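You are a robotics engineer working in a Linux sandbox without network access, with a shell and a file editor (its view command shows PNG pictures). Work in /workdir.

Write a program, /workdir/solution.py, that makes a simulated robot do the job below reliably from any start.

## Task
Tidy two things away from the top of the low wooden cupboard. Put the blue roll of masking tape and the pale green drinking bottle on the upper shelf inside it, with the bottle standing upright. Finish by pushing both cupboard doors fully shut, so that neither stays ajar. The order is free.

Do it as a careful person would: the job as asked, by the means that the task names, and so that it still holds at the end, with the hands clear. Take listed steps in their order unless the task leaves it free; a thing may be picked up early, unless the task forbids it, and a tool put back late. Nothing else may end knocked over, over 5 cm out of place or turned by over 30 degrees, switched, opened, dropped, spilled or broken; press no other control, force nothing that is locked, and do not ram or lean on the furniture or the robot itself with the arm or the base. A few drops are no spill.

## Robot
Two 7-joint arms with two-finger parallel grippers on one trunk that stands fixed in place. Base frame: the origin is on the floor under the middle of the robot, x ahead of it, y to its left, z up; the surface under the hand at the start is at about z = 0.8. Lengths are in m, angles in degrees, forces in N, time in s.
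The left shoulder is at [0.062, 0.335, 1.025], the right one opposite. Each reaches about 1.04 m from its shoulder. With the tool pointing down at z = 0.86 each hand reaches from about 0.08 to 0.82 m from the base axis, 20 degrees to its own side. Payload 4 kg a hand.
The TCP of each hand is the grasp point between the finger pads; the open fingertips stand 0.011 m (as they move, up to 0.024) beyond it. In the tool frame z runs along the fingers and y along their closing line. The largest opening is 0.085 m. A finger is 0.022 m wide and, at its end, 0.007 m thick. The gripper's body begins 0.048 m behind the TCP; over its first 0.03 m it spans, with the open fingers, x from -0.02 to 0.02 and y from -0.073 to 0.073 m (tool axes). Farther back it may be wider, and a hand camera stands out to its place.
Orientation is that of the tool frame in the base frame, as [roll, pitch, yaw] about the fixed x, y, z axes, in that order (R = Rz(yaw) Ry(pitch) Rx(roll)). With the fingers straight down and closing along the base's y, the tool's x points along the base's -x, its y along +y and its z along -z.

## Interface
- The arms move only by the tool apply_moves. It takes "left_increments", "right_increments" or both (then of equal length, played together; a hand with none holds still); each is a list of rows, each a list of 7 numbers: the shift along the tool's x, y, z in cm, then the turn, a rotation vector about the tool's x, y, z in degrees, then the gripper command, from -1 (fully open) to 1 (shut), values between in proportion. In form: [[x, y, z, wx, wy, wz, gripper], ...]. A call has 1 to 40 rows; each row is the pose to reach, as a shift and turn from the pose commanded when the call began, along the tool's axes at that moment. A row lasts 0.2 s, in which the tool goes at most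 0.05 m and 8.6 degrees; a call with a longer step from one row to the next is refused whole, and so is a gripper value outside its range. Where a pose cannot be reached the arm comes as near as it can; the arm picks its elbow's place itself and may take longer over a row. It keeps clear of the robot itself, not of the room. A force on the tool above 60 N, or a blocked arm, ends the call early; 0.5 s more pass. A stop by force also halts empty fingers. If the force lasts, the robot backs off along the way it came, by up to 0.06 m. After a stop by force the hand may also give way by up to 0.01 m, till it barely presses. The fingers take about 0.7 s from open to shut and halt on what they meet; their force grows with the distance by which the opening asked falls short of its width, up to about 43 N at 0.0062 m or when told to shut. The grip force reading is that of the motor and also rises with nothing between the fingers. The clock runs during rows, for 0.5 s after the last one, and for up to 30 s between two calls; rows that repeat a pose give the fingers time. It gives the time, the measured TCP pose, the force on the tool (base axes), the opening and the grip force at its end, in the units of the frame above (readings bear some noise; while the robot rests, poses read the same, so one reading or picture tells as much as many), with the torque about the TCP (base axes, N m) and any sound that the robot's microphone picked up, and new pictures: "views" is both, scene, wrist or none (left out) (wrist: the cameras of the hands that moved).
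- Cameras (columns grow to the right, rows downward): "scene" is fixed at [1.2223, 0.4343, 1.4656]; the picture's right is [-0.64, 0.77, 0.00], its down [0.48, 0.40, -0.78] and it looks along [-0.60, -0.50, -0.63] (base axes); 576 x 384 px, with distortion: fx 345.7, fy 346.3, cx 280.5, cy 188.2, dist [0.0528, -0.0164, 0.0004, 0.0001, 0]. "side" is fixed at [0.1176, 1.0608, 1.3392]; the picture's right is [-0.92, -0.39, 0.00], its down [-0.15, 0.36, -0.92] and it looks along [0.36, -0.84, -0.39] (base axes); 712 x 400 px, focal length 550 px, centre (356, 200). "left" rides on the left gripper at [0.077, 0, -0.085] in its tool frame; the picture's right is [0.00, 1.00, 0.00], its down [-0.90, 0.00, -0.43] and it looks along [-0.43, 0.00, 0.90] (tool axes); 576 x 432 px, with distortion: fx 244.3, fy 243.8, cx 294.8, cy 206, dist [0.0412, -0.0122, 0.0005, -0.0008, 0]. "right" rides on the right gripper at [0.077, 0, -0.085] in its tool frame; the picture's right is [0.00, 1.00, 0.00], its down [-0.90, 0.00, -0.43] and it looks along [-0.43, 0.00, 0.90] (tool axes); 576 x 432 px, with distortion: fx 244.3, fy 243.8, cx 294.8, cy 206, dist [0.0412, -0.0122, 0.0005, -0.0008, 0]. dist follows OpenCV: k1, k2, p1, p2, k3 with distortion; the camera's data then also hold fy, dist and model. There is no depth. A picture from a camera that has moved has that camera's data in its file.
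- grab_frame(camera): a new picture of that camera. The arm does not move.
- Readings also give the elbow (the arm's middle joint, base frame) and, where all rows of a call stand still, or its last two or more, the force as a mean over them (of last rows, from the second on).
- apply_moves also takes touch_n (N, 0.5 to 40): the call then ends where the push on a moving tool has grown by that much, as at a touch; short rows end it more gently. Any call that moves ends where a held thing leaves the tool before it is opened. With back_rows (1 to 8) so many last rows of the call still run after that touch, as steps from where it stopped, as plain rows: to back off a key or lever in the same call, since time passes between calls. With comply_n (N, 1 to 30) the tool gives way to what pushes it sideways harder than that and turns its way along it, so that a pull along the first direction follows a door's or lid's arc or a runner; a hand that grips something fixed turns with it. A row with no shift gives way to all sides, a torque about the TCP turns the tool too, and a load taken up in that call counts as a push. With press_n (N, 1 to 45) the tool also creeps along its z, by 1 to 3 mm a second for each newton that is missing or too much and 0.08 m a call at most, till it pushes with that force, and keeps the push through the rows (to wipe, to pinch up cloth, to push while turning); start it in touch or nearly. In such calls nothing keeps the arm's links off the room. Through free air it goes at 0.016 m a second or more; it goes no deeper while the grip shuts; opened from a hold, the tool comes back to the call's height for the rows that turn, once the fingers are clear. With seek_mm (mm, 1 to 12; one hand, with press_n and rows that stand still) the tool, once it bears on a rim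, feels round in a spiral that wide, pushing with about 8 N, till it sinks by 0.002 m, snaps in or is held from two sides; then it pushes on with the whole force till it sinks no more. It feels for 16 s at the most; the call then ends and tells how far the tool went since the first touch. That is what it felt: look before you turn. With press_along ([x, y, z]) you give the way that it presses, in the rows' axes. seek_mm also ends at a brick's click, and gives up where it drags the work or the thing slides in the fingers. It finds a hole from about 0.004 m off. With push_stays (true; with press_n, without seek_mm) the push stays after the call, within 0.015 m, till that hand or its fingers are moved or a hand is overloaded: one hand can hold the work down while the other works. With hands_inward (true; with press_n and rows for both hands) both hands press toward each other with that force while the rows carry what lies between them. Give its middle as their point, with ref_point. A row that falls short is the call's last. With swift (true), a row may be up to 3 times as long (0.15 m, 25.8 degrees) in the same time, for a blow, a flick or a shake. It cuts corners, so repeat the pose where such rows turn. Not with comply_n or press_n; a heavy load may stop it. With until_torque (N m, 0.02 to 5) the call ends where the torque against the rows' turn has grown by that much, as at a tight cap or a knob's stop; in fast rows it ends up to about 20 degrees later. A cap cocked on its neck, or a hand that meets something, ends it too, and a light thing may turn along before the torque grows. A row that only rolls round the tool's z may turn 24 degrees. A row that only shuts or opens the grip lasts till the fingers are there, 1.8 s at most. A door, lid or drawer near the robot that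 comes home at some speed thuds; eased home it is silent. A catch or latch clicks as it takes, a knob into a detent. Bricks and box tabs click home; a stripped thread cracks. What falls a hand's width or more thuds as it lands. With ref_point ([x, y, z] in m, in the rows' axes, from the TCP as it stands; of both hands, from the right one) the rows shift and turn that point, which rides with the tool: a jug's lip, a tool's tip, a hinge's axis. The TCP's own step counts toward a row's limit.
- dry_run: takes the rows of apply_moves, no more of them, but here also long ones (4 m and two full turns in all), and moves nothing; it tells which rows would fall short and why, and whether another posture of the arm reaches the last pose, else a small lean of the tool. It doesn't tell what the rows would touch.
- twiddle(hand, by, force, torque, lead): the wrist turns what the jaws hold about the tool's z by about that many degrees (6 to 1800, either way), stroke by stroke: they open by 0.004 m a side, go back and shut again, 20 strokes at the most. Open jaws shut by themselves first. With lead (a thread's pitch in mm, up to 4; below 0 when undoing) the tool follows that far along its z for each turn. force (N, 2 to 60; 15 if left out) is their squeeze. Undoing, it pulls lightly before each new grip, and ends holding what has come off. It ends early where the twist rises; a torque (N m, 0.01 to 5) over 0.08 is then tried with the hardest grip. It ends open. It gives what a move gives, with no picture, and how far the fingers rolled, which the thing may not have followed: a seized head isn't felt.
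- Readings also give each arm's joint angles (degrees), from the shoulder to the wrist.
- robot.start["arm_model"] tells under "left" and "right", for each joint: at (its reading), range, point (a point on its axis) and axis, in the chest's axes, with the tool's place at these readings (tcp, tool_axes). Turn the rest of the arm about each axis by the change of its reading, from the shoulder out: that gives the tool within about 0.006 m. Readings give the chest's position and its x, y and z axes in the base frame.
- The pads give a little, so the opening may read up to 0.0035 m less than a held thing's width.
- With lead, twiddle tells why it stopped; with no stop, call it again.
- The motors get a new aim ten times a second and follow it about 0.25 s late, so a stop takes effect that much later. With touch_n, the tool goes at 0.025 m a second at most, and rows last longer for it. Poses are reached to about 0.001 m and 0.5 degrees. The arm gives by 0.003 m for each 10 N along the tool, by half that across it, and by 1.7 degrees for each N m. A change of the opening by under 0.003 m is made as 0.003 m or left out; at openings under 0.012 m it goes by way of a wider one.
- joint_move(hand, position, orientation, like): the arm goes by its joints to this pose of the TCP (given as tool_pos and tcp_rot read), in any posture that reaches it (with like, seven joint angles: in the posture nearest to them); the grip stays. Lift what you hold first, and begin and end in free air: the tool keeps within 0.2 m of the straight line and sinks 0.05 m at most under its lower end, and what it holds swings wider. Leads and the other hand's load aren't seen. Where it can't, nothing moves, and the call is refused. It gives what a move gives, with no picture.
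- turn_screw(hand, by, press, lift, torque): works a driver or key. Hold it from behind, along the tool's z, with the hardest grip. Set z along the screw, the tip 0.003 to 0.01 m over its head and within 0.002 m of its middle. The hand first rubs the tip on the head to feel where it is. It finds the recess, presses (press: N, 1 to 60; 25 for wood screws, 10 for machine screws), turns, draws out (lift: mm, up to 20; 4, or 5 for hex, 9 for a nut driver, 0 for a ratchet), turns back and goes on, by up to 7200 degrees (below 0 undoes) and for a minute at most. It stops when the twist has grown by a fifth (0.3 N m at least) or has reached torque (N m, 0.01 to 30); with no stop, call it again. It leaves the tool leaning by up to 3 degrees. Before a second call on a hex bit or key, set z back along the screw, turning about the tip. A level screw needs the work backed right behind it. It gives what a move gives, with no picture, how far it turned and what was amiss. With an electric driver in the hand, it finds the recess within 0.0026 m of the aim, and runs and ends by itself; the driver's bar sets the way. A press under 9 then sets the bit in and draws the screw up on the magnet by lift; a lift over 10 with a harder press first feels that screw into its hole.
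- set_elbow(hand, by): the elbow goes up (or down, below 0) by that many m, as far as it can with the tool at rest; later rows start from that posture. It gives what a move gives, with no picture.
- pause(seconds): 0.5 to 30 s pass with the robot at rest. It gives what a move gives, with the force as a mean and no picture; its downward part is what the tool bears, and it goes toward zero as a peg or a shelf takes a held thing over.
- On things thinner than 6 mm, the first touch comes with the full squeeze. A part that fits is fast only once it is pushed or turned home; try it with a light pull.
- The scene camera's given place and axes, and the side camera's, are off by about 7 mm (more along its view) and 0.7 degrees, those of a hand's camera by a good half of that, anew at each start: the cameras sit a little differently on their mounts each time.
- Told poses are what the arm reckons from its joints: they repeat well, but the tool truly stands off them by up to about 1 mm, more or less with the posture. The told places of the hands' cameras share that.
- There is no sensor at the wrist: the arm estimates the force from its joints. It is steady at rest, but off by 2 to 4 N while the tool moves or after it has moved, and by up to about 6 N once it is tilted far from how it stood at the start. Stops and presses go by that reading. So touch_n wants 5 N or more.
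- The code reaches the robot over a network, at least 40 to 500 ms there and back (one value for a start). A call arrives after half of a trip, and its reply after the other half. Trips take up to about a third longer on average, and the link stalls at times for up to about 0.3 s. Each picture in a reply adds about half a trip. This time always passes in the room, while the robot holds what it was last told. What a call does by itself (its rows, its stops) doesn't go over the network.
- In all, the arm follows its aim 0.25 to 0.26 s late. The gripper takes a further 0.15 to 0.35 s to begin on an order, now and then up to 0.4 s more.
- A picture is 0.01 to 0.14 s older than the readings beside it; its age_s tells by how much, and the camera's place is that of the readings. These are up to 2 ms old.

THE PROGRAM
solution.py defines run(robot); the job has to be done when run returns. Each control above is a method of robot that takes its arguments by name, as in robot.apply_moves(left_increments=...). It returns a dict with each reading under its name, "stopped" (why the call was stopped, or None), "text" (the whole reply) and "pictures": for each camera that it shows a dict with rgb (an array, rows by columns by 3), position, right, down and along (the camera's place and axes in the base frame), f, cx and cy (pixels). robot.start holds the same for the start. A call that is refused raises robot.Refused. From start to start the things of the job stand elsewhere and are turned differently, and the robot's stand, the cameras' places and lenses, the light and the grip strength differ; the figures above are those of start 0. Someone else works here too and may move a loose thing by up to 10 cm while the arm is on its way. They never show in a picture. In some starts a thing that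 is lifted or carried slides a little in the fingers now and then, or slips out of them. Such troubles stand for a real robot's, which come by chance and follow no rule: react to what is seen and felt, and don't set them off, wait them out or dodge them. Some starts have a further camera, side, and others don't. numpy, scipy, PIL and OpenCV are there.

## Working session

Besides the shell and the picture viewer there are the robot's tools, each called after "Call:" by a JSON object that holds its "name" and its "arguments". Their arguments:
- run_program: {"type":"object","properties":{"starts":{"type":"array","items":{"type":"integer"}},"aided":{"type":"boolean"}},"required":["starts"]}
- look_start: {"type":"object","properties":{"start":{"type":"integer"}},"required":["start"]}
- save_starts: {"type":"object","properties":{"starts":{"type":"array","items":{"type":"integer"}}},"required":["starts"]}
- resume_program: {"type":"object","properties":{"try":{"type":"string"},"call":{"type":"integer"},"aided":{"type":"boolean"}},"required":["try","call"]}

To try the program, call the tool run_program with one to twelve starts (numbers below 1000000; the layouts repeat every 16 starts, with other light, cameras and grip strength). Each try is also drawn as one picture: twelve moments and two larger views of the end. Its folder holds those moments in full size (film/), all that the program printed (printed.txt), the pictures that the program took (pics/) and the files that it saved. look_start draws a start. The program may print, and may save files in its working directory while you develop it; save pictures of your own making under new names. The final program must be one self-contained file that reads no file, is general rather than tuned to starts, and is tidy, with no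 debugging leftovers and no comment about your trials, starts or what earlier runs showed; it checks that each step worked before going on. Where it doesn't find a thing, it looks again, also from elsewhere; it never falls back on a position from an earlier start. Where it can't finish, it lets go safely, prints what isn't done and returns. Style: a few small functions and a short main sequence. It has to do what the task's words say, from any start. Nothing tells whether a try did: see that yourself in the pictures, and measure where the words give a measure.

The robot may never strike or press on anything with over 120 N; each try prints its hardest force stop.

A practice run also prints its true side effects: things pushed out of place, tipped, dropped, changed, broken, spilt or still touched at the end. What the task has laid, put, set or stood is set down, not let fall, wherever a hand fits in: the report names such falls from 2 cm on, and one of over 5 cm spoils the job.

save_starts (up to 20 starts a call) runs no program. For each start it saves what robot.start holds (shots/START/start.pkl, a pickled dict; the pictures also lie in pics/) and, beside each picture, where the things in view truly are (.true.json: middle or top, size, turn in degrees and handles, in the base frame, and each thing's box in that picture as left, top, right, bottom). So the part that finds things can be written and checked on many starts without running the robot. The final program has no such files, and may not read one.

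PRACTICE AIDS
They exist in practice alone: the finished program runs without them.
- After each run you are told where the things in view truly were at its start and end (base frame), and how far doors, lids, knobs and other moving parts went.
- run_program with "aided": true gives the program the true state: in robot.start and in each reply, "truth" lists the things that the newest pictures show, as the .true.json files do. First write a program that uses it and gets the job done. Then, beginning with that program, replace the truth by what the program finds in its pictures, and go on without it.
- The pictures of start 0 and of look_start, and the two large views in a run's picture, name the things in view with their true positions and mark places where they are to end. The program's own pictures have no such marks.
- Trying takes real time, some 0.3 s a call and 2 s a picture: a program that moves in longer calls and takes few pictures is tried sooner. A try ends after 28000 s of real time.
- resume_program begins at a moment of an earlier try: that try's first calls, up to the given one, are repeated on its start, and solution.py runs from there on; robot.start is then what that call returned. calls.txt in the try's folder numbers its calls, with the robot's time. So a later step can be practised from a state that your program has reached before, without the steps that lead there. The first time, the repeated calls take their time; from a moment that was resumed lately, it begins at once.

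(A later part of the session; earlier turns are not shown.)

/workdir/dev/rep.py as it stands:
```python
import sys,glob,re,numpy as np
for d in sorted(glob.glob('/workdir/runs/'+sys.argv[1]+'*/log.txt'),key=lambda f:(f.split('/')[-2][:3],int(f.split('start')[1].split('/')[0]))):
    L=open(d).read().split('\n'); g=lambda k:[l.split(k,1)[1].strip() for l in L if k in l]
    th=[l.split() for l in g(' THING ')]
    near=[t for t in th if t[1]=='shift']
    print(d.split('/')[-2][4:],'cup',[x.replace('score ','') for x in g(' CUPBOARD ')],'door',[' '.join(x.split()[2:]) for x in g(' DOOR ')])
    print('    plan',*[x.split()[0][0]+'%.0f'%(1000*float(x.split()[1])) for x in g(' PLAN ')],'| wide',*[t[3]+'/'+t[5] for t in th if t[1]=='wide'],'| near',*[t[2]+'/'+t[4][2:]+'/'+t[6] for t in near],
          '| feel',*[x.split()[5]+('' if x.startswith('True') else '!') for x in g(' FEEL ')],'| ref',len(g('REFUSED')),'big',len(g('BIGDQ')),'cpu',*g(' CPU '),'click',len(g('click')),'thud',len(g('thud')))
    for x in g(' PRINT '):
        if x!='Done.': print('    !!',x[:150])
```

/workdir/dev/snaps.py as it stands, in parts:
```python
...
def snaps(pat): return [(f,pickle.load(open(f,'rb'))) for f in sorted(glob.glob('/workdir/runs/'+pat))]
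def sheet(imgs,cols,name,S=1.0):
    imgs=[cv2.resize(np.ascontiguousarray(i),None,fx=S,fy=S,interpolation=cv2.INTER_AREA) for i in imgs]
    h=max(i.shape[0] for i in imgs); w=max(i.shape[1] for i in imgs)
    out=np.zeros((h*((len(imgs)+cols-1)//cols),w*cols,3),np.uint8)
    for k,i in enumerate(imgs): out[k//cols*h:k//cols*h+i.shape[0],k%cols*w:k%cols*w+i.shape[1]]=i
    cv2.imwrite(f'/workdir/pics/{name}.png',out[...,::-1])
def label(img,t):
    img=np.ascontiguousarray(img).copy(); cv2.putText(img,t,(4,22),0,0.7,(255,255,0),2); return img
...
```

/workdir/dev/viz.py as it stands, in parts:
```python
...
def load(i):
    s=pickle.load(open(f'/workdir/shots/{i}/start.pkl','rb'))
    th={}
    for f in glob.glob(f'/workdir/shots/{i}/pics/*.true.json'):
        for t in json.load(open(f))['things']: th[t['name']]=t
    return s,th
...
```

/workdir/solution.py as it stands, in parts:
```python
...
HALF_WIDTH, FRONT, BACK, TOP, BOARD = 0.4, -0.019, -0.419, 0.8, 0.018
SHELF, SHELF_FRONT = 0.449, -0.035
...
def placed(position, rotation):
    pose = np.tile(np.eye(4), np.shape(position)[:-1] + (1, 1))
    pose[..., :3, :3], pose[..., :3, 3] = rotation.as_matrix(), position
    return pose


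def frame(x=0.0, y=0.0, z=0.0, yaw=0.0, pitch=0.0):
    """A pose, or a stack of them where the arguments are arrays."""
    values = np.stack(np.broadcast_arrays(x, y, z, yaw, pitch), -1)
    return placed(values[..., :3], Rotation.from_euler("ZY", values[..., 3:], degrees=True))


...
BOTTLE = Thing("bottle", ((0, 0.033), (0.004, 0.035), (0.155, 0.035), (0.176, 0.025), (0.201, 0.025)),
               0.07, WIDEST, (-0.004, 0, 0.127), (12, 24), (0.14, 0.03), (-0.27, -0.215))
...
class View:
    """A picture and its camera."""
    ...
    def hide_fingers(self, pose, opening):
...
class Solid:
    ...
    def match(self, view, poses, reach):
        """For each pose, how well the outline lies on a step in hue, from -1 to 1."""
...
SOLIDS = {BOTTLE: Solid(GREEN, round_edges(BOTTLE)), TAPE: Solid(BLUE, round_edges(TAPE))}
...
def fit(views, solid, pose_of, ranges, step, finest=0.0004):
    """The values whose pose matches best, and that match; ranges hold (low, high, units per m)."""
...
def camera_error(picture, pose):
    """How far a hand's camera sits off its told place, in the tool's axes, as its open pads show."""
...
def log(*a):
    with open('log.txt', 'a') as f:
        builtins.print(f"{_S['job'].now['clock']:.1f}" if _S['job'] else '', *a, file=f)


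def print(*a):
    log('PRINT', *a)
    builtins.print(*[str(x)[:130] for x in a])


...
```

Call:
{"name": "run_program", "arguments": {"starts": [26,27,28,29,30,31,32,33,34,35,36,37], "aided": true}}

```text
start 26: the program ran to its end; ended at 322 s after 101 calls; force stops 0; side effects: none; picture: runs/018_start26/film.png
truly, at the start (base frame, m): masking tape middle [0.779, -0.068, 0.812], turned -24.0 degrees; top store cupboard shelf top [0.845, 0.145, 0.449], turned -135.0 degrees; green drinking bottle middle [0.624, 0.161, 0.899], turned 121.0 degrees; left store cupboard door middle [0.778, 0.624, 0.441], turned to 60.0 degrees (shut 0.0, open 108.0); right store cupboard door middle [0.367, 0.211, 0.441], turned to 60.0 degrees (shut 0.0, open 108.0); bottle cap middle [0.624, 0.161, 0.99], turned 121.0 degrees
truly, at the end (base frame, m): masking tape middle [0.734, 0.184, 0.461], turned -44.0 degrees; top store cupboard shelf top [0.845, 0.145, 0.449], turned -135.0 degrees; green drinking bottle middle [0.846, 0.142, 0.548], turned 146.0 degrees; left store cupboard door middle [0.839, 0.433, 0.441], turned to -0.0 degrees (shut 0.0, open 108.0); right store cupboard door middle [0.557, 0.151, 0.441], turned to -0.0 degrees (shut 0.0, open 108.0)
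truly, parts that move: left store cupboard door turns from 0 (shut) to 108 (open) degrees: 60 at the start, -0 to 60 on the way, -0 at the end; right store cupboard door turns from 0 (shut) to 108 (open) degrees: 60 at the start, 0 to 60 on the way, -0 at the end
Done.

start 27: the program ran to its end; ended at 347 s after 105 calls; force stops 0; side effects: none; picture: runs/018_start27/film.png
truly, at the start (base frame, m): masking tape middle [0.879, 0.027, 0.812], turned -38.0 degrees; top store cupboard shelf top [0.88, 0.181, 0.449], turned -135.0 degrees; green drinking bottle middle [0.66, 0.191, 0.899], turned 46.0 degrees; left store cupboard door middle [0.814, 0.659, 0.441], turned to 60.0 degrees (shut 0.0, open 108.0); right store cupboard door middle [0.402, 0.247, 0.441], turned to 60.0 degrees (shut 0.0, open 108.0); bottle cap middle [0.66, 0.191, 0.99], turned 46.0 degrees
truly, at the end (base frame, m): masking tape middle [0.773, 0.216, 0.461], turned -39.0 degrees; top store cupboard shelf top [0.88, 0.181, 0.449], turned -135.0 degrees; green drinking bottle middle [0.866, 0.131, 0.548], turned 77.0 degrees; left store cupboard door middle [0.874, 0.469, 0.441], turned to -0.0 degrees (shut 0.0, open 108.0); right store cupboard door middle [0.592, 0.187, 0.441], turned to -0.0 degrees (shut 0.0, open 108.0)
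truly, parts that move: left store cupboard door turns from 0 (shut) to 108 (open) degrees: 60 at the start, -0 to 60 on the way, -0 at the end; right store cupboard door turns from 0 (shut) to 108 (open) degrees: 60 at the start, 0 to 60 on the way, -0 at the end
Done.

start 28: the program ran to its end; ended at 316 s after 102 calls; force stops 0; side effects: none; picture: runs/018_start28/film.png
truly, at the start (base frame, m): masking tape middle [0.584, -0.072, 0.812], turned 38.0 degrees; top store cupboard shelf top [0.845, 0.145, 0.449], turned -135.0 degrees; green drinking bottle middle [0.649, 0.058, 0.899], turned 115.0 degrees; left store cupboard door middle [0.778, 0.624, 0.441], turned to 60.0 degrees (shut 0.0, open 108.0); right store cupboard door middle [0.367, 0.211, 0.441], turned to 60.0 degrees (shut 0.0, open 108.0)
truly, at the end (base frame, m): masking tape middle [0.795, 0.241, 0.461], turned 59.0 degrees; top store cupboard shelf top [0.845, 0.145, 0.449], turned -135.0 degrees; green drinking bottle middle [0.812, 0.103, 0.548], turned 147.0 degrees; left store cupboard door middle [0.839, 0.433, 0.441], turned to -0.0 degrees (shut 0.0, open 108.0); right store cupboard door middle [0.557, 0.151, 0.441], turned to -0.0 degrees (shut 0.0, open 108.0)
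truly, parts that move: left store cupboard door turns from 0 (shut) to 108 (open) degrees: 60 at the start, -0 to 60 on the way, -0 at the end; right store cupboard door turns from 0 (shut) to 108 (open) degrees: 60 at the start, 0 to 60 on the way, -0 at the end
Done.

start 29: the program ran to its end; ended at 374 s after 124 calls; force stops 0; side effects: none; picture: runs/018_start29/film.png
truly, at the start (base frame, m): masking tape middle [0.618, -0.485, 0.812], turned 155.0 degrees; top store cupboard shelf top [0.65, -0.445, 0.449], turned 180.0 degrees; green drinking bottle middle [0.539, -0.282, 0.899], turned 94.0 degrees; left store cupboard door middle [0.941, -0.06, 0.441], turned to 60.0 degrees (shut 0.0, open 108.0); right store cupboard door middle [0.359, -0.06, 0.441], turned to 60.0 degrees (shut 0.0, open 108.0); bottle cap middle [0.539, -0.282, 0.99], turned 94.0 degrees
truly, at the end (base frame, m): masking tape middle [0.671, -0.342, 0.461], turned 174.0 degrees; top store cupboard shelf top [0.65, -0.445, 0.449], turned 180.0 degrees; green drinking bottle middle [0.602, -0.467, 0.548], turned 75.0 degrees; left store cupboard door middle [0.849, -0.237, 0.441], turned to -0.0 degrees (shut 0.0, open 108.0); right store cupboard door middle [0.451, -0.237, 0.441], turned to -0.0 degrees (shut 0.0, open 108.0)
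truly, parts that move: left store cupboard door turns from 0 (shut) to 108 (open) degrees: 60 at the start, -0 to 60 on the way, -0 at the end; right store cupboard door turns from 0 (shut) to 108 (open) degrees: 60 at the start, 0 to 60 on the way, -0 at the end
Trying to shelve the tape: stopped in row 8 (right hand): the held thing left the tool; the commanded pose is now the measured one
Done.

start 30: the program ran to its end; ended at 359 s after 119 calls; force stops 0; side effects: none; picture: runs/018_start30/film.png
truly, at the start (base frame, m): masking tape middle [0.397, -0.567, 0.812], turned 25.0 degrees; top store cupboard shelf top [0.7, -0.445, 0.449], turned 180.0 degrees; green drinking bottle middle [0.345, -0.392, 0.899], turned 125.0 degrees; left store cupboard door middle [0.991, -0.06, 0.441], turned to 60.0 degrees (shut 0.0, open 108.0); right store cupboard door middle [0.409, -0.06, 0.441], turned to 60.0 degrees (shut 0.0, open 108.0); bottle cap middle [0.345, -0.392, 0.99], turned 125.0 degrees; dustpan middle [0.734, -0.42, 0.832], turned 0.0 degrees
truly, at the end (base frame, m): masking tape middle [0.73, -0.341, 0.461], turned 57.0 degrees; top store cupboard shelf top [0.7, -0.445, 0.449], turned 180.0 degrees; green drinking bottle middle [0.643, -0.459, 0.548], turned 132.0 degrees; left store cupboard door middle [0.899, -0.237, 0.441], turned to -0.0 degrees (shut 0.0, open 108.0); right store cupboard door middle [0.501, -0.237, 0.441], turned to -0.0 degrees (shut 0.0, open 108.0)
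truly, parts that move: left store cupboard door turns from 0 (shut) to 108 (open) degrees: 60 at the start, -0 to 60 on the way, -0 at the end; right store cupboard door turns from 0 (shut) to 108 (open) degrees: 60 at the start, 0 to 60 on the way, -0 at the end
Trying to shelve the tape: the tape is no longer where it was
Done.

start 31: the program ran to its end; ended at 308 s after 102 calls; force stops 0; side effects: none; picture: runs/018_start31/film.png
truly, at the start (base frame, m): masking tape middle [0.358, -0.48, 0.812], turned 160.0 degrees; top store cupboard shelf top [0.65, -0.445, 0.449], turned 180.0 degrees; green drinking bottle middle [0.447, -0.309, 0.899], turned 65.0 degrees; left store cupboard door middle [0.941, -0.06, 0.441], turned to 60.0 degrees (shut 0.0, open 108.0); right store cupboard door middle [0.359, -0.06, 0.441], turned to 60.0 degrees (shut 0.0, open 108.0); bottle cap middle [0.447, -0.309, 0.99], turned 65.0 degrees
truly, at the end (base frame, m): masking tape middle [0.683, -0.342, 0.461], turned -162.0 degrees; top store cupboard shelf top [0.65, -0.445, 0.449], turned 180.0 degrees; green drinking bottle middle [0.59, -0.451, 0.548], turned 42.0 degrees; left store cupboard door middle [0.849, -0.237, 0.441], turned to -0.0 degrees (shut 0.0, open 108.0); right store cupboard door middle [0.451, -0.237, 0.441], turned to -0.0 degrees (shut 0.0, open 108.0)
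truly, parts that move: left store cupboard door turns from 0 (shut) to 108 (open) degrees: 60 at the start, -0 to 60 on the way, -0 at the end; right store cupboard door turns from 0 (shut) to 108 (open) degrees: 60 at the start, 0 to 60 on the way, -0 at the end
Done.

start 32: the program ran to its end; ended at 348 s after 106 calls; force stops 0; side effects: none; picture: runs/018_start32/film.png
truly, at the start (base frame, m): masking tape middle [0.409, -0.524, 0.812], turned 128.0 degrees; top store cupboard shelf top [0.65, -0.445, 0.449], turned 180.0 degrees; green drinking bottle middle [0.454, -0.302, 0.899], turned 149.0 degrees; left store cupboard door middle [0.941, -0.06, 0.441], turned to 60.0 degrees (shut 0.0, open 108.0); right store cupboard door middle [0.359, -0.06, 0.441], turned to 60.0 degrees (shut 0.0, open 108.0); bottle cap middle [0.454, -0.302, 0.99], turned 149.0 degrees
truly, at the end (base frame, m): masking tape middle [0.616, -0.333, 0.461], turned 134.0 degrees; top store cupboard shelf top [0.65, -0.445, 0.449], turned 180.0 degrees; green drinking bottle middle [0.625, -0.458, 0.548], turned 140.0 degrees; left store cupboard door middle [0.849, -0.237, 0.441], turned to -0.0 degrees (shut 0.0, open 108.0); right store cupboard door middle [0.451, -0.237, 0.441], turned to -0.0 degrees (shut 0.0, open 108.0)
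truly, parts that move: left store cupboard door turns from 0 (shut) to 108 (open) degrees: 60 at the start, -0 to 60 on the way, -0 at the end; right store cupboard door turns from 0 (shut) to 108 (open) degrees: 60 at the start, 0 to 60 on the way, -0 at the end
Done.

start 33: the program ran to its end; ended at 424 s after 161 calls; force stops 0; side effects: none; picture: runs/018_start33/film.png
truly, at the start (base frame, m): masking tape middle [0.684, 0.08, 0.812], turned 11.0 degrees; top store cupboard shelf top [0.88, 0.11, 0.449], turned -135.0 degrees; green drinking bottle middle [0.878, 0.271, 0.899], turned 43.0 degrees; left store cupboard door middle [0.814, 0.588, 0.441], turned to 60.0 degrees (shut 0.0, open 108.0); right store cupboard door middle [0.402, 0.176, 0.441], turned to 60.0 degrees (shut 0.0, open 108.0)
truly, at the end (base frame, m): masking tape middle [0.833, 0.201, 0.461], turned 46.0 degrees; top store cupboard shelf top [0.88, 0.11, 0.449], turned -135.0 degrees; green drinking bottle middle [0.849, 0.06, 0.548], turned 42.0 degrees; left store cupboard door middle [0.874, 0.398, 0.441], turned to -0.0 degrees (shut 0.0, open 108.0); right store cupboard door middle [0.592, 0.116, 0.441], turned to -0.0 degrees (shut 0.0, open 108.0)
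truly, parts that move: left store cupboard door turns from 0 (shut) to 108 (open) degrees: 60 at the start, -0 to 60 on the way, -0 at the end; right store cupboard door turns from 0 (shut) to 108 (open) degrees: 60 at the start, 0 to 60 on the way, -0 at the end
Trying to shelve the bottle: stopped in row 8 (left hand): the held thing left the tool; the commanded pose is now the measured on
Trying to shelve the bottle: stopped in row 8 (left hand): the held thing left the tool; the commanded pose is now the measured on
Trying to shelve the tape: the tape is no longer where it was
Done.

start 34: the program ran to its end; ended at 383 s after 120 calls; force stops 0; side effects: none; picture: runs/018_start34/film.png
truly, at the start (base frame, m): masking tape middle [0.427, -0.429, 0.812], turned -154.0 degrees; top store cupboard shelf top [0.7, -0.495, 0.449], turned 180.0 degrees; green drinking bottle middle [0.601, -0.479, 0.899], turned 15.0 degrees; left store cupboard door middle [0.991, -0.11, 0.441], turned to 60.0 degrees (shut 0.0, open 108.0); right store cupboard door middle [0.409, -0.11, 0.441], turned to 60.0 degrees (shut 0.0, open 108.0); bottle cap middle [0.601, -0.479, 0.99], turned 15.0 degrees
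truly, at the end (base frame, m): masking tape middle [0.739, -0.389, 0.461], turned -111.0 degrees; top store cupboard shelf top [0.7, -0.495, 0.449], turned 180.0 degrees; green drinking bottle middle [0.644, -0.492, 0.548], turned 0.0 degrees; left store cupboard door middle [0.899, -0.287, 0.441], turned to -0.0 degrees (shut 0.0, open 108.0); right store cupboard door middle [0.501, -0.287, 0.441], turned to -0.0 degrees (shut 0.0, open 108.0)
truly, parts that move: left store cupboard door turns from 0 (shut) to 108 (open) degrees: 60 at the start, -0 to 60 on the way, -0 at the end; right store cupboard door turns from 0 (shut) to 108 (open) degrees: 60 at the start, 0 to 60 on the way, -0 at the end
Trying to shelve the tape: the tape is no longer where it was
Done.

start 35: the program ran to its end; ended at 426 s after 148 calls; force stops 0; side effects: none; picture: runs/018_start35/film.png
truly, at the start (base frame, m): masking tape middle [0.706, -0.096, 0.812], turned 50.0 degrees; top store cupboard shelf top [0.845, 0.216, 0.449], turned -135.0 degrees; green drinking bottle middle [0.606, 0.149, 0.899], turned 87.0 degrees; left store cupboard door middle [0.778, 0.694, 0.441], turned to 60.0 degrees (shut 0.0, open 108.0); right store cupboard door middle [0.367, 0.282, 0.441], turned to 60.0 degrees (shut 0.0, open 108.0); bottle cap middle [0.606, 0.149, 0.99], turned 87.0 degrees
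truly, at the end (base frame, m): masking tape middle [0.794, 0.313, 0.461], turned 76.0 degrees; top store cupboard shelf top [0.845, 0.216, 0.449], turned -135.0 degrees; green drinking bottle middle [0.818, 0.18, 0.548], turned 106.0 degrees; left store cupboard door middle [0.838, 0.504, 0.441], turned to -0.0 degrees (shut 0.0, open 108.0); right store cupboard door middle [0.557, 0.222, 0.441], turned to -0.0 degrees (shut 0.0, open 108.0)
truly, parts that move: left store cupboard door turns from 0 (shut) to 108 (open) degrees: 60 at the start, -0 to 60 on the way, -0 at the end; right store cupboard door turns from 0 (shut) to 108 (open) degrees: 60 at the start, 0 to 60 on the way, -0 at the end
Trying to shelve the bottle: stopped in row 6 (left hand): the held thing left the tool; the commanded pose is now the measured on
Trying to shelve the tape: stopped in row 19 (left hand): the held thing left the tool; the commanded pose is now the measured one
Done.

start 36: the program ran to its end; ended at 341 s after 106 calls; force stops 0; side effects: none; picture: runs/018_start36/film.png
truly, at the start (base frame, m): masking tape middle [0.617, -0.01, 0.812], turned 53.0 degrees; top store cupboard shelf top [0.845, 0.145, 0.449], turned -135.0 degrees; green drinking bottle middle [0.933, 0.089, 0.899], turned 40.0 degrees; left store cupboard door middle [0.778, 0.624, 0.441], turned to 60.0 degrees (shut 0.0, open 108.0); right store cupboard door middle [0.367, 0.211, 0.441], turned to 60.0 degrees (shut 0.0, open 108.0)
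truly, at the end (base frame, m): masking tape middle [0.801, 0.247, 0.461], turned 123.0 degrees; top store cupboard shelf top [0.845, 0.145, 0.449], turned -135.0 degrees; green drinking bottle middle [0.842, 0.115, 0.548], turned 42.0 degrees; left store cupboard door middle [0.839, 0.433, 0.441], turned to -0.0 degrees (shut 0.0, open 108.0); right store cupboard door middle [0.557, 0.151, 0.441], turned to -0.0 degrees (shut 0.0, open 108.0)
truly, parts that move: left store cupboard door turns from 0 (shut) to 108 (open) degrees: 60 at the start, -0 to 60 on the way, -0 at the end; right store cupboard door turns from 0 (shut) to 108 (open) degrees: 60 at the start, 0 to 60 on the way, -0 at the end
Done.

start 37: the program ran to its end; ended at 309 s after 107 calls; force stops 0; side effects: none; picture: runs/018_start37/film.png
truly, at the start (base frame, m): masking tape middle [0.494, -0.579, 0.812], turned -59.0 degrees; top store cupboard shelf top [0.65, -0.445, 0.449], turned 180.0 degrees; green drinking bottle middle [0.496, -0.403, 0.899], turned 78.0 degrees; left store cupboard door middle [0.941, -0.06, 0.441], turned to 60.0 degrees (shut 0.0, open 108.0); right store cupboard door middle [0.359, -0.06, 0.441], turned to 60.0 degrees (shut 0.0, open 108.0); bottle cap middle [0.496, -0.403, 0.99], turned 78.0 degrees; dustpan middle [0.77, -0.381, 0.832], turned 0.0 degrees
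truly, at the end (base frame, m): masking tape middle [0.687, -0.343, 0.461], turned -58.0 degrees; top store cupboard shelf top [0.65, -0.445, 0.449], turned 180.0 degrees; green drinking bottle middle [0.592, -0.451, 0.548], turned 58.0 degrees; left store cupboard door middle [0.849, -0.237, 0.441], turned to -0.0 degrees (shut 0.0, open 108.0); right store cupboard door middle [0.451, -0.237, 0.441], turned to -0.0 degrees (shut 0.0, open 108.0)
truly, parts that move: left store cupboard door turns from 0 (shut) to 108 (open) degrees: 60 at the start, -0 to 60 on the way, -0 at the end; right store cupboard door turns from 0 (shut) to 108 (open) degrees: 60 at the start, 0 to 60 on the way, -0 at the end
Done.
```

```bash
cd /workdir; python3 dev/rep.py 018 | cut -c1-330; for s in 29 33 35; do echo == $s; grep -n -B2 -A7 "rows.*left the tool" runs/018_start$s/log.txt | sed 's/ q \[[^]]*\]//; s/.left sto.*//' | cut -c1-170; done
```

```text
start26 cup ['2 -5 -5 0.2 0.63', '3 -5 -2 0.2 0.69'] door ['58.1 1.67', '62.0 1.97', '59.2 0.77', '62.5 0.57']
    plan l40 l35 l24 l16 r32 r-300 l19 l20 | wide 0.77/0 0.38/2 0.95/3 | near 0/75/0 0/74/0 0/72/0 0/54/1 0/67/1 2/93/1 0/92/1 1/89/0 0/79/1 2/88/1 | feel 28.2 29.3 41.0 39.2 | ref 0 big 1 cpu 99 click 2 thud 0
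start27 cup ['2 -2 -3 0.3 0.58', '3 -2 -8 0.1 0.66'] door ['59.2 1.78', '61.3 1.93', '61.1 0.51', '60.1 0.64']
    plan l40 l35 l31 l18 r29 r-300 l17 l17 | wide 0.76/4 0.69/17 | near 3/73/1 0/73/1 0/72/1 1/61/0 8/65/2 14/90/3 2/92/1 0/92/1 1/87/1 3/85/1 | feel 37.1 25.7 45.4 45.3 | ref 0 big 0 cpu 95 click 2 thud 0
start28 cup ['2 -6 -7 0.2 0.53', '3 -6 -7 0.1 0.61'] door ['58.9 1.67', '62.3 2.01', '59.5 0.70', '60.6 0.63']
    plan l40 l35 l36 l15 r33 r-352 l20 l19 | wide 0.84/3 0.94/7 | near 3/79/1 1/79/0 1/78/0 2/62/2 2/56/1 6/92/1 1/92/2 2/92/0 0/87/1 2/85/1 | feel 26.1 25.4 45.5 46.1 | ref 0 big 0 cpu 95 click 2 thud 0
start29 cup ['2 15 -2 -0.5 0.58', '3 13 -0 -0.7 0.66'] door ['60.7 0.74', '58.5 2.21', '62.3 0.51', '57.3 0.49']
    plan l40 l-40 r18 r25 r35 r36 r39 r0 l15 l15 | wide 0.76/4 0.95/6 0.88/1 | near 4/79/1 2/75/3 0/68/4 1/56/3 4/54/1 5/92/1 1/92/2 1/90/2 1/82/2 1/91/1 1/92/2 0/92/2 0/85/2 1/81/2 | feel 24.8 38.1 35.9 34.4 | ref 0 big 0 cpu 139 click 2 thud 0
    !! Trying to shelve the tape: stopped in row 8 (right hand): the held thing left the tool; the commanded pose is now the measured one
start30 cup ['2 -4 -4 -0.8 0.59', '3 2 -3 -0.7 0.65'] door ['60.1 1.54', '58.4 2.13', '60.8 0.75', '61.9 0.71']
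    plan l40 l-221 r14 r16 r27 r35 r39 r-1 l15 l16 | wide 0.84/2 0.83/10 0.93/2 | near 2/80/2 1/78/2 1/78/2 1/70/1 1/59/2 11/96/3 0/92/2 53/26/9 0/91/2 1/91/2 0/91/2 0/88/1 3/87/2 | feel 26.4 31.4 38.9 37.4 | ref 0 big 0 cpu 140 click 2 thud 0
    !! Trying to shelve the tape: the tape is no longer where it was
start31 cup ['2 5 -7 -0.3 0.59', '3 4 -5 -0.5 0.66'] door ['59.9 0.67', '60.0 2.22', '62.0 0.63', '59.1 0.55']
    plan l40 l-40 r24 r25 r37 r40 r0 l14 l15 | wide 0.82/3 0.29/393 0.23/674 0.81/6 | near 3/70/6 2/72/4 1/71/3 2/57/2 4/59/2 8/91/5 2/91/3 1/90/2 1/82/2 4/79/3 | feel 24.8 25.7 40.1 39.8 | ref 0 big 0 cpu 118 click 2 thud 0
start32 cup ['2 0 2 -0.7 0.59', '3 -5 3 -0.5 0.65'] door ['58.6 1.32', '61.6 2.00', '58.6 0.58', '59.2 0.57']
    plan l40 l-33 r16 r20 r36 r40 r0 l14 l14 | wide 0.78/6 0.43/11 0.20/403 0.69/2 | near 9/72/3 1/75/2 0/75/2 0/63/2 1/64/3 3/91/2 1/91/1 0/91/1 0/87/1 0/81/2 | feel 25.8 30.5 32.1 32.3 | ref 0 big 0 cpu 114 click 2 thud 0
start33 cup ['2 -8 -10 -0.3 0.59', '3 4 -9 -0.2 0.65'] door ['61.0 1.82', '59.5 2.10', '61.0 0.66', '61.4 0.65']
    plan l40 l35 l35 l35 l38 l38 l22 r35 r-300 l22 l21 | wide 0.86/3 0.96/3 0.87/2 0.87/2 0.96/2 | near 2/85/2 2/81/1 1/78/1 1/62/1 1/87/3 1/82/2 2/79/1 0/65/1 1/87/3 2/83/2 0/81/1 1/67/1 6/61/2 1/90/2 1/91/2 52/16/94 0/89/2 1/91/2 0/89/2 0/86/2 2/80/1 | feel 198.1 199.9 47.2 26.8 46.3 46.6 | ref 0 big 1 cpu 150 click 2 thud 0
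    !! Trying to shelve the bottle: stopped in row 8 (left hand): the held thing left the tool; the commanded pose is now the measured one
    !! Trying to shelve the bottle: stopped in row 8 (left hand): the held thing left the tool; the commanded pose is now the measured one
    !! Trying to shelve the tape: the tape is no longer where it was
start34 cup ['2 -4 0 -0.8 0.60', '3 -2 -2 -0.4 0.68'] door ['60.3 1.38', '58.8 2.16', '58.6 0.49', '61.9 0.72']
    plan l40 l-300 r32 r34 r35 r40 r0 l15 l15 | wide 0.75/2 0.96/3 0.89/4 | near 1/74/3 0/73/3 1/74/2 1/63/1 3/64/3 0/94/3 1/91/2 55/74/2 2/93/5 3/93/2 1/92/2 0/87/2 1/84/1 | feel 25.1 32.2 35.4 35.2 | ref 0 big 0 cpu 124 click 2 thud 0
    !! Trying to shelve the tape: the tape is no longer where it was
start35 cup ['2 -9 -4 -0.2 0.58', '3 -8 -3 0.0 0.65'] door ['58.9 1.43', '61.0 1.85', '59.2 0.66', '61.5 0.65']
    plan l40 l35 l35 l33 l40 l33 l18 r26 r-300 l19 l18 | wide 0.78/3 0.26/320 0.95/5 0.74/1 0.37/1 0.98/3 | near 1/76/2 1/70/4 1/63/4 3/40/7 1/76/2 2/71/3 1/64/2 5/41/6 2/54/2 8/95/4 0/92/4 0/90/4 0/75/4 1/93/2 0/92/2 0/92/2 1/83/1 4/83/4 | feel 201.1 35.1 28.3 40.9 41.6 | ref 0 big 0 cpu 142 click 2 thud 0
    !! Trying to shelve the bottle: stopped in row 6 (left hand): the held thing left the tool; the commanded pose is now the measured one
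    !! Trying to shelve the tape: stopped in row 19 (left hand): the held thing left the tool; the commanded pose is now the measured one
start36 cup ['2 -8 -3 -0.1 0.58', '3 -6 -4 0.2 0.66'] door ['59.1 1.67', '60.2 2.07', '59.5 0.70', '62.3 0.57']
    plan l40 l35 l35 l15 r32 r-300 l20 l21 | wide 0.83/8 0.96/5 | near 7/79/2 2/76/3 1/69/3 5/43/7 3/57/2 2/92/3 1/91/2 1/90/2 1/79/2 3/73/3 | feel 26.6 30.7 43.4 41.4 | ref 0 big 1 cpu 99 click 2 thud 0
start37 cup ['2 5 -7 -0.3 0.62', '3 5 -6 -0.2 0.68'] door ['59.4 1.31', '60.8 2.18', '60.9 0.75', '60.5 0.55']
    plan l40 l-42 r32 r37 r39 r0 l15 l15 | wide 0.79/3 0.40/5 0.22/369 0.89/4 | near 4/77/3 1/78/2 0/76/2 1/66/2 1/70/3 4/95/3 1/93/1 1/93/1 1/87/1 1/87/1 | feel 25.0 24.8 43.1 41.9 | ref 0 big 0 cpu 98 click 2 thud 0
== 29
88-181.2 right rows 2  p [0.6545, -0.4554, 0.8294] F [0.0, 0.1, 3.2] op 0.0204  []
89-184.0 right rows 5  p [0.6549, -0.4545, 0.8737] F [2.0, 0.5, -0.5] op 0.0204  []
90:185.7 right rows 26  p [0.652, -0.3436, 0.8732] F [1.4, 0.3, 1.0] op 0.0 stopped in row 8 (right hand): the held thing left the tool; the commanded pose is now the []
91-187.8 right rows 2  p [0.6522, -0.3436, 0.8731] F [1.1, -0.4, 1.8] op 0.044  []
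92-189.5 right rows 12  p [0.6516, -0.343, 1.0401] F [1.1, 2.1, -0.6] op 0.044  []
93-192.6 right rows 4  p [0.622, -0.3809, 1.04] F [1.9, 1.6, -0.6] op 0.044  []
94-194.2 snap 15 right {'masking ': ([0.619, -0.403, 0.812], 0), 'green dr': ([0.602, -0.467, 0.548], 0), 
95-194.2 THING tape wide score 0.88 err 1
96-194.2 PRINT Trying to shelve the tape: stopped in row 8 (right hand): the held thing left the tool; the commanded pose is now the measured one
97-194.2 PLAN right 0.036 [ 36.  30.  18.  84.  38.  65. -98.] {'pitch': 46.302, 'side': 0.103, 'pick_yaw': -59.585, 'lift': 0.059, 'high_x': -0.07, 'high_y': 0.155, 'hig
== 33
45-73.7 THING bottle shift 1 score 0.62 err 1
46-73.7 left rows 2  p [0.8736, 0.275, 0.9267] F [2.2, -2.2, -0.1] op 0.0684  []
47:75.7 left rows 9  p [0.8753, 0.2755, 0.994] F [4.3, -1.9, -3.0] op 0.0493 stopped in row 8 (left hand): the held thing left the tool; the commanded pose is now the  []
48-78.4 left rows 40 7 p [0.8755, 0.2755, 0.9921] F [3.9, -1.8, 1.1] op 0.0493 stopped in row 7 (left hand): the force on the tool changed by as much as was asked; the c 
49-80.4 snap 9 left {'masking ': ([0.684, 0.08, 0.812], 0), 'green dr': ([0.88, 0.272, 0.899], 0), 
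50-80.4 FEEL True 7 left to go 198.1 {'maski': (0.8, 0), 'green': (0.8, 0)}
51-80.4 left rows 2  p [0.8745, 0.2752, 0.9922] F [3.5, -1.8, 0.6] op 0.0847  []
52-82.0 left rows 6  p [0.8749, 0.2751, 1.0765] F [3.0, -2.1, -0.2] op 0.0847  []
53-83.8 left rows 12  p [0.74, 0.3756, 1.0773] F [3.2, -2.2, -0.2] op 0.0847  []
54-86.8 snap 10 left {'masking ': ([0.684, 0.08, 0.812], 0), 'green dr': ([0.88, 0.273, 0.899], 0), 
--
73-117.2 THING bottle shift 0 score 0.65 err 1
74-117.2 left rows 2  p [0.8766, 0.2763, 0.9274] F [3.0, -2.0, -0.6] op 0.0673  []
75:119.7 left rows 9  p [0.8765, 0.2757, 0.9945] F [3.1, -3.2, 0.2] op 0.0487 stopped in row 8 (left hand): the held thing left the tool; the commanded pose is now the  [
76-121.5 left rows 40 7 p [0.8774, 0.2759, 0.9944] F [3.5, -3.4, 0.2] op 0.0493 stopped in row 6 (left hand): the force on the tool changed by as much as was asked; the c
77-123.2 snap 15 left {'masking ': ([0.684, 0.08, 0.812], 0), 'green dr': ([0.886, 0.271, 0.899], 1), 
78-123.2 FEEL True 7 left to go 199.9 {'maski': (0.8, 0), 'green': (0.8, 1)}
79-123.2 left rows 2  p [0.8764, 0.2754, 0.9945] F [3.3, -2.5, 0.3] op 0.0853  []
80-124.9 left rows 6  p [0.8767, 0.2748, 1.0762] F [3.2, -1.4, -0.8] op 0.0853  []
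81-126.7 left rows 12  p [0.7413, 0.3775, 1.0785] F [3.3, -2.6, 0.7] op 0.0853  []
82-129.7 snap 16 left {'masking ': ([0.684, 0.08, 0.812], 0), 'green dr': ([0.886, 0.273, 0.899], 0), 
== 35
46-74.5 THING bottle shift 3 score 0.40 err 7
47-74.5 left rows 2  p [0.6021, 0.1548, 0.9276] F [1.6, -2.6, -1.3] op 0.0696  []
48:77.0 left rows 6  p [0.6024, 0.157, 0.9867] F [1.5, -2.0, 2.5] op 0.0508 stopped in row 6 (left hand): the held thing left the tool; the commanded pose is now the  []
49-80.2 left rows 40 7 p [0.602, 0.1566, 0.9878] F [0.6, -1.6, -1.4] op 0.0496 stopped in row 4 (left hand): the force on the tool changed by as much as was asked; the c 
50-81.7 snap 9 left {'masking ': ([0.706, -0.096, 0.812], 0), 'green dr': ([0.611, 0.145, 0.899], 1), 
51-81.7 FEEL True 7 left to go 201.1 {'maski': (0.8, 0), 'green': (0.8, 1)}
52-81.7 left rows 2  p [0.6014, 0.1558, 0.9879] F [2.2, -1.3, -2.2] op 0.0852  []
53-83.8 left rows 6  p [0.6012, 0.156, 1.076] F [1.8, -2.8, -2.1] op 0.0852  []
54-85.7 left rows 12  p [0.5217, 0.3045, 1.0764] F [2.6, -3.1, -1.7] op 0.0852  []
55-88.8 snap 10 left {'masking ': ([0.706, -0.096, 0.812], 0), 'green dr': ([0.61, 0.146, 0.899], 0), 
--
109-191.3 left rows 2  p [0.6575, -0.1101, 0.8299] F [1.8, -0.7, 1.3] op 0.0204  []
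110-193.8 left rows 5  p [0.6586, -0.1095, 0.8733] F [1.7, -1.7, -2.7] op 0.0204  []
111:195.5 left rows 33  p [0.5611, 0.1396, 0.8736] F [2.7, -2.7, -0.7] op 0.0 stopped in row 19 (left hand): the held thing left the tool; the commanded pose is now the [
112-199.8 left rows 10  p [0.6585, -0.1098, 0.9441] F [2.2, 0.2, -2.7] op 0.0  []
113-202.6 left rows 2  p [0.6584, -0.1098, 0.9446] F [0.8, -0.4, -2.1] op 0.0444  []
114-204.3 left rows 7  p [0.6579, -0.1098, 1.0385] F [1.9, -3.3, -0.4] op 0.0444  []
115-206.4 left rows 5  p [0.6235, -0.0465, 1.0395] F [1.4, -2.3, -1.6] op 0.0444  []
116-208.2 snap 21 left {'masking ': ([0.627, 0.119, 0.812], 0), 'green dr': ([0.818, 0.18, 0.548], 0), 
117-208.2 THING tape wide score 0.37 err 1
118-208.2 PRINT Trying to shelve the tape: stopped in row 19 (left hand): the held thing left the tool; the commanded pose is now the measured one
```

```bash
cd /workdir && grep -h "FEEL True 7" runs/01[678]_*/log.txt | sed 's/.*left to go//' | tr '\n' ';' | sed "s/'maski'/t/g; s/'green'/b/g" | cut -c1-4000; cat dev/snaps.py | head -30; cat dev/viz.py | head -40
```

```text
 25.9 {t: (0.8, 0), b: (0.449, 0)}; 25.2 {t: (0.449, 1), b: (0.449, 0)}; 25.3 {t: (0.8, 0), b: (0.449, 0)}; 25.0 {t: (0.449, 0), b: (0.449, 0)}; 24.6 {t: (0.8, 0), b: (0.449, 0)}; 39.7 {t: (0.446, 12), b: (0.449, 0)}; 25.8 {t: (0.8, 0), b: (0.449, 0)}; 25.9 {t: (0.449, 0), b: (0.449, 0)}; 35.1 {t: (0.8, 0), b: (0.448, 3)}; 26.1 {t: (0.449, 0), b: (0.449, 0)}; 25.5 {t: (0.8, 0), b: (0.449, 0)}; 25.4 {t: (0.449, 1), b: (0.449, 0)}; 24.5 {t: (0.8, 0), b: (0.449, 0)}; 25.1 {t: (0.449, 0), b: (0.449, 0)}; 27.6 {t: (0.8, 0), b: (0.449, 0)}; 30.2 {t: (0.447, 4), b: (0.449, 0)}; 30.4 {t: (0.8, 0), b: (0.448, 1)}; 28.2 {t: (0.448, 3), b: (0.449, 0)}; 26.1 {t: (0.8, 0), b: (0.449, 0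)}; 39.8 {t: (0.444, 13), b: (0.449, 0)}; 53.3 {t: (0.8, 0), b: (0.449, 0)}; 48.0 {t: (0.444, 21), b: (0.449, 0)}; 202.6 {t: (0.8, 0), b: (0.799, 2)}; 27.7 {t: (0.8, 0), b: (0.449, 0)}; 30.5 {t: (0.448, 5), b: (0.449, 0)}; 28.4 {t: (0.8, 0), b: (0.449, 1)}; 40.2 {t: (0.444, 12), b: (0.449, 0)}; 24.8 {t: (0.8, 0), b: (0.449, 0)}; 26.1 {t: (0.449, 0), b: (0.449, 0)}; 25.5 {t: (0.8, 0), b: (0.449, 0)}; 33.1 {t: (0.446, 6), b: (0.449, 0)}; 31.4 {t: (0.8, 0), b: (0.449, 1)}; 24.1 {t: (0.449, 0), b: (0.449, 0)}; 25.5 {t: (0.8, 0), b: (0.449, 0)}; 25.2 {t: (0.449, 1), b: (0.449, 0)}; 144.3 {t: (0.8, 0), b: (0.796, 11)}; 28.5 {t: (0.8, 0), b: (0.449, 0)}; 32.2 {t: (0.447, 6), b: (0.449, 0)}; 28.2 {t: (0.8, 0), b: (0.449, 1)}; 29.3 {t: (0.448, 3), b: (0.449, 0)}; 37.1 {t: (0.8, 0), b: (0.448, 3)}; 25.7 {t: (0.449, 1), b: (0.449, 0)}; 26.1 {t: (0.8, 0), b: (0.449, 0)}; 25.4 {t: (0.449, 0), b: (0.449, 0)}; 24.8 {t: (0.8, 0), b: (0.449, 0)}; 38.1 {t: (0.443, 13), b: (0.449, 0)}; 26.4 {t: (0.8, 0), b: (0.449, 0)}; 31.4 {t: (0.446, 6), b: (0.449, 0)}; 24.8 {t: (0.8, 0), b: (0.449, 0)}; 25.7 {t: (0.449, 0), b: (0.449, 0)}; 25.8 {t: (0.8, 0), b: (0.449, 0)}; 30.5 {t: (0.447, 5), b: (0.449, 0)}; 198.1 {t: (0.8, 0), b: (0.8, 0)}; 199.9 {t: (0.8, 0), b: (0.8, 1)}; 47.2 {t: (0.8, 0), b: (0.448, 3)}; 26.8 {t: (0.449, 2), b: (0.449, 0)}; 25.1 {t: (0.8, 0), b: (0.449, 0)}; 32.2 {t: (0.447, 5), b: (0.449, 0)}; 201.1 {t: (0.8, 0), b: (0.8, 1)}; 35.1 {t: (0.8, 0), b: (0.449, 0)}; 28.3 {t: (0.448, 3), b: (0.449, 0)}; 26.6 {t: (0.8, 0), b: (0.449, 0)}; 30.7 {t: (0.447, 5), b: (0.449, 0)}; 25.0 {t: (0.8, 0), b: (0.449, 0)}; 24.8 {t: (0.449, 0), b: (0.449, 0)};
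import sys,glob,pickle,cv2,numpy as np
def snaps(pat): return [(f,pickle.load(open(f,'rb'))) for f in sorted(glob.glob('/workdir/runs/'+pat))]
def sheet(imgs,cols,name,S=1.0):
    imgs=[cv2.resize(np.ascontiguousarray(i),None,fx=S,fy=S,interpolation=cv2.INTER_AREA) for i in imgs]
    h=max(i.shape[0] for i in imgs); w=max(i.shape[1] for i in imgs)
    out=np.zeros((h*((len(imgs)+cols-1)//cols),w*cols,3),np.uint8)
    for k,i in enumerate(imgs): out[k//cols*h:k//cols*h+i.shape[0],k%cols*w:k%cols*w+i.shape[1]]=i
    cv2.imwrite(f'/workdir/pics/{name}.png',out[...,::-1])
def label(img,t):
    img=np.ascontiguousarray(img).copy(); cv2.putText(img,t,(4,22),0,0.7,(255,255,0),2); return img
if __name__=='__main__':
    sheet([label(s['pic']['rgb'],f.split('/')[-2][4:]+' '+s['tag']) for f,s in snaps(sys.argv[1])],int(sys.argv[2]),'a',float(sys.argv[3]))
import numpy as np, cv2, pickle, json, glob
def load(i):
    s=pickle.load(open(f'/workdir/shots/{i}/start.pkl','rb'))
    th={}
    for f in glob.glob(f'/workdir/shots/{i}/pics/*.true.json'):
        for t in json.load(open(f))['things']: th[t['name']]=t
    return s,th
def cupframe(th):
    a=np.array(th['left store cupboard door']['pivot'][:2]); b=np.array(th['right store cupboard door']['pivot'][:2])
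    yaw=np.radians(th['top store cupboard shelf']['yaw']+180)
    R=np.array([[np.cos(yaw),-np.sin(yaw),0],[np.sin(yaw),np.cos(yaw),0],[0,0,1]])
    return np.r_[(a+b)/2,0],R
def KD(p):
    return np.array([[p['f'],0,p['cx']],[0,p.get('fy',p['f']),p['cy']],[0,0,1.]]), np.array(p.get('dist',np.zeros(5)),float)
def proj(p,X):
    Rc=np.array([p['right'],p['down'],p['along']]); Y=(np.asarray(X,float)-p['position'])@Rc.T
    K,D=KD(p)
    uv=cv2.projectPoints(Y.reshape(-1,1,3),np.zeros(3),np.zeros(3),K,D)[0].reshape(-1,2)
    uv[(Y[:,2]<0.02)|(np.hypot(Y[:,0],Y[:,1])>1.8*Y[:,2])]=np.nan
    return uv
def ray(p,uv):
    K,D=KD(p); n=cv2.undistortPoints(np.array(uv,float).reshape(-1,1,2),K,D).reshape(-1,2)
    return np.c_[n,np.ones(len(n))]@np.array([p['right'],p['down'],p['along']])
def onz(p,uv,z):
    d=ray(p,uv); return p['position']+d*((z-p['position'][2])/d[:,2])[:,None]
def boxedges(lo,hi):
    import itertools
    c=np.array(list(itertools.product(*zip(lo,hi)))); E=[]
    for i in range(8):
        for b in (1,2,4):
            if not i&b: E.append((c[i],c[i|b]))
    return E
def draw(img,p,edges,S,col=(0,255,0)):
    for a,b in edges:
        uv=proj(p,np.linspace(a,b,30))
        uv=(uv+0.5)*S-0.5
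        for u,v in zip(uv[:-1],uv[1:]):
            if np.isfinite(u).all() and np.isfinite(v).all(): cv2.line(img,tuple(np.round(u*16).astype(int)),tuple(np.round(v*16).astype(int)),col,1,cv2.LINE_AA,4)
def up(p,S): return cv2.resize(np.ascontiguousarray(p['rgb']),None,fx=S,fy=S,interpolation=cv2.INTER_CUBIC)
def save(n,img): cv2.imwrite(f'/workdir/pics/{n}.png',img[...,::-1])
```

```bash
cd /workdir && python3 - <<'E'
import sys; sys.path.insert(0,'dev')
from snaps import *
L=snaps('018_start35/snap_00[5-9]_*')[2:5]+snaps('018_start36/snap_008*')+snaps('017_start7/snap_009*')+snaps('017_start19/snap_01[89]*')[:1]
sheet([label(s['pic']['rgb'],f.split('/')[-2][4:]+' '+s['tag']) for f,s in L],3,'a',0.75)
E
```

```text
(no output)
```

View /workdir/pics/a.png

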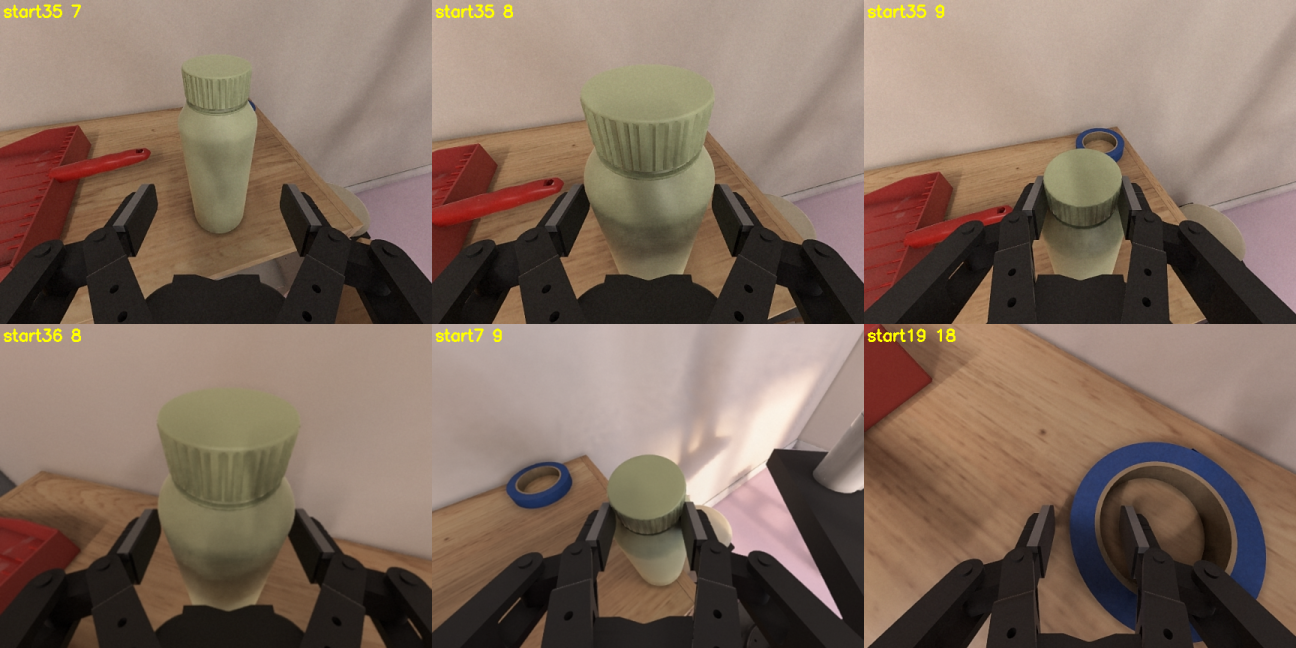

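```bash
cd /workdir && cat > dev/v9.py <<'E'
import sys,glob,pickle,re; sys.path.insert(0,'/workdir'); sys.path.insert(0,'/workdir/dev')
import solution as S, numpy as np
from solution import *
import builtins; print=builtins.print
# near looks: score as a function of reach
for run in sorted(glob.glob('/workdir/runs/01[78]_*')):
    lines=open(run+'/log.txt').read().split('\n')
    st=int(run.split('start')[1])
    s0=pickle.load(open(f'/workdir/shots/{st}/start.pkl','rb'))
    out=[]
    for i,l in enumerate(lines):
        m=re.match(r'\S+ THING bottle shift (\d+) score (\S+)',l)
        if not m or float(m[2])>0.6: continue
        n=re.match(r'\S+ snap (\d+) (\w+)',lines[i-1])
        s=pickle.load(open(f'{run}/snap_{int(n[1]):03d}_{n[2]}.pkl','rb'))
        h=n[2]
        p0=placed(s0[h+'_tool_pos'],Rotation.from_euler('xyz',s0[h+'_tcp_rot'],degrees=True))
        ce,cm=camera_error(s0['pictures'][h],p0)
        v=View(s['pic'],s['tool'][:3,:3]@ce); v.hide_fingers(s['tool'],s['opening'])
        c=s['truth']['green drinking bottle']['centre']; T=frame(c[0],c[1],TOP if c[2]>.7 else SHELF)
        r=[]
        for fin in (0.0004,0.0013,0.0026):
            (x,y),sc=fit([v],SOLIDS[BOTTLE],lambda x,y:T@frame(x+.0033,y+.0021),[(-.04,.04,1),(-.04,.04,1)],0.01,fin)
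            r.append('%.2f/%.0f'%(sc,1000*np.hypot(x+.0033,y+.0021)))
        out.append(('top ' if c[2]>.7 else 'shf ')+' '.join(r))
    if out: print(st,(1000*ce).round(1),round(cm,2),' | '.join(out))
E
OMP_NUM_THREADS=1 python3 dev/v9.py
```

```text
19 [-1.2 -0.9  6.1] 0.77 shf 0.59/1 0.59/2 0.60/1
20 [3.6 0.  6.5] 0.8 shf 0.54/2 0.54/2 0.55/1
21 [-1.6  0.9 -4.5] 0.79 top 0.59/2 0.57/2 0.66/2 | shf 0.60/2 0.59/2 0.61/2
22 [-4.  -2.8  4.5] 0.77 shf 0.59/1 0.59/1 0.59/1
23 [-3.2 -2.5  1.2] 0.77 shf 0.57/1 0.57/1 0.58/2
7 [-1.2  3.6  2.4] 0.82 shf 0.61/1 0.61/1 0.60/2
26 [-8.  -2.  -2.4] 0.83 top 0.54/1 0.52/1 0.66/1
28 [-6.  -2.  -0.9] 0.83 shf 0.56/2 0.56/1 0.57/1
29 [-2.5  2.6 -3. ] 0.79 top 0.55/3 0.55/2 0.60/5 | shf 0.57/1 0.56/1 0.55/2
30 [ 2.5 -6.4  2.4] 0.78 shf 0.59/2 0.58/2 0.58/2
31 [-1.6  1.   1.5] 0.7 top 0.59/1 0.57/1 0.62/1 | shf 0.58/2 0.58/2 0.58/1
35 [-0.6  1.9 -4.9] 0.77 top 0.40/9 0.39/9 0.51/6 | top 0.41/6 0.40/7 0.56/3 | shf 0.54/2 0.54/2 0.55/2
36 [-1.2 -2.4 -1.9] 0.79 top 0.43/2 0.42/2 0.63/3 | shf 0.57/2 0.57/2 0.59/2
```

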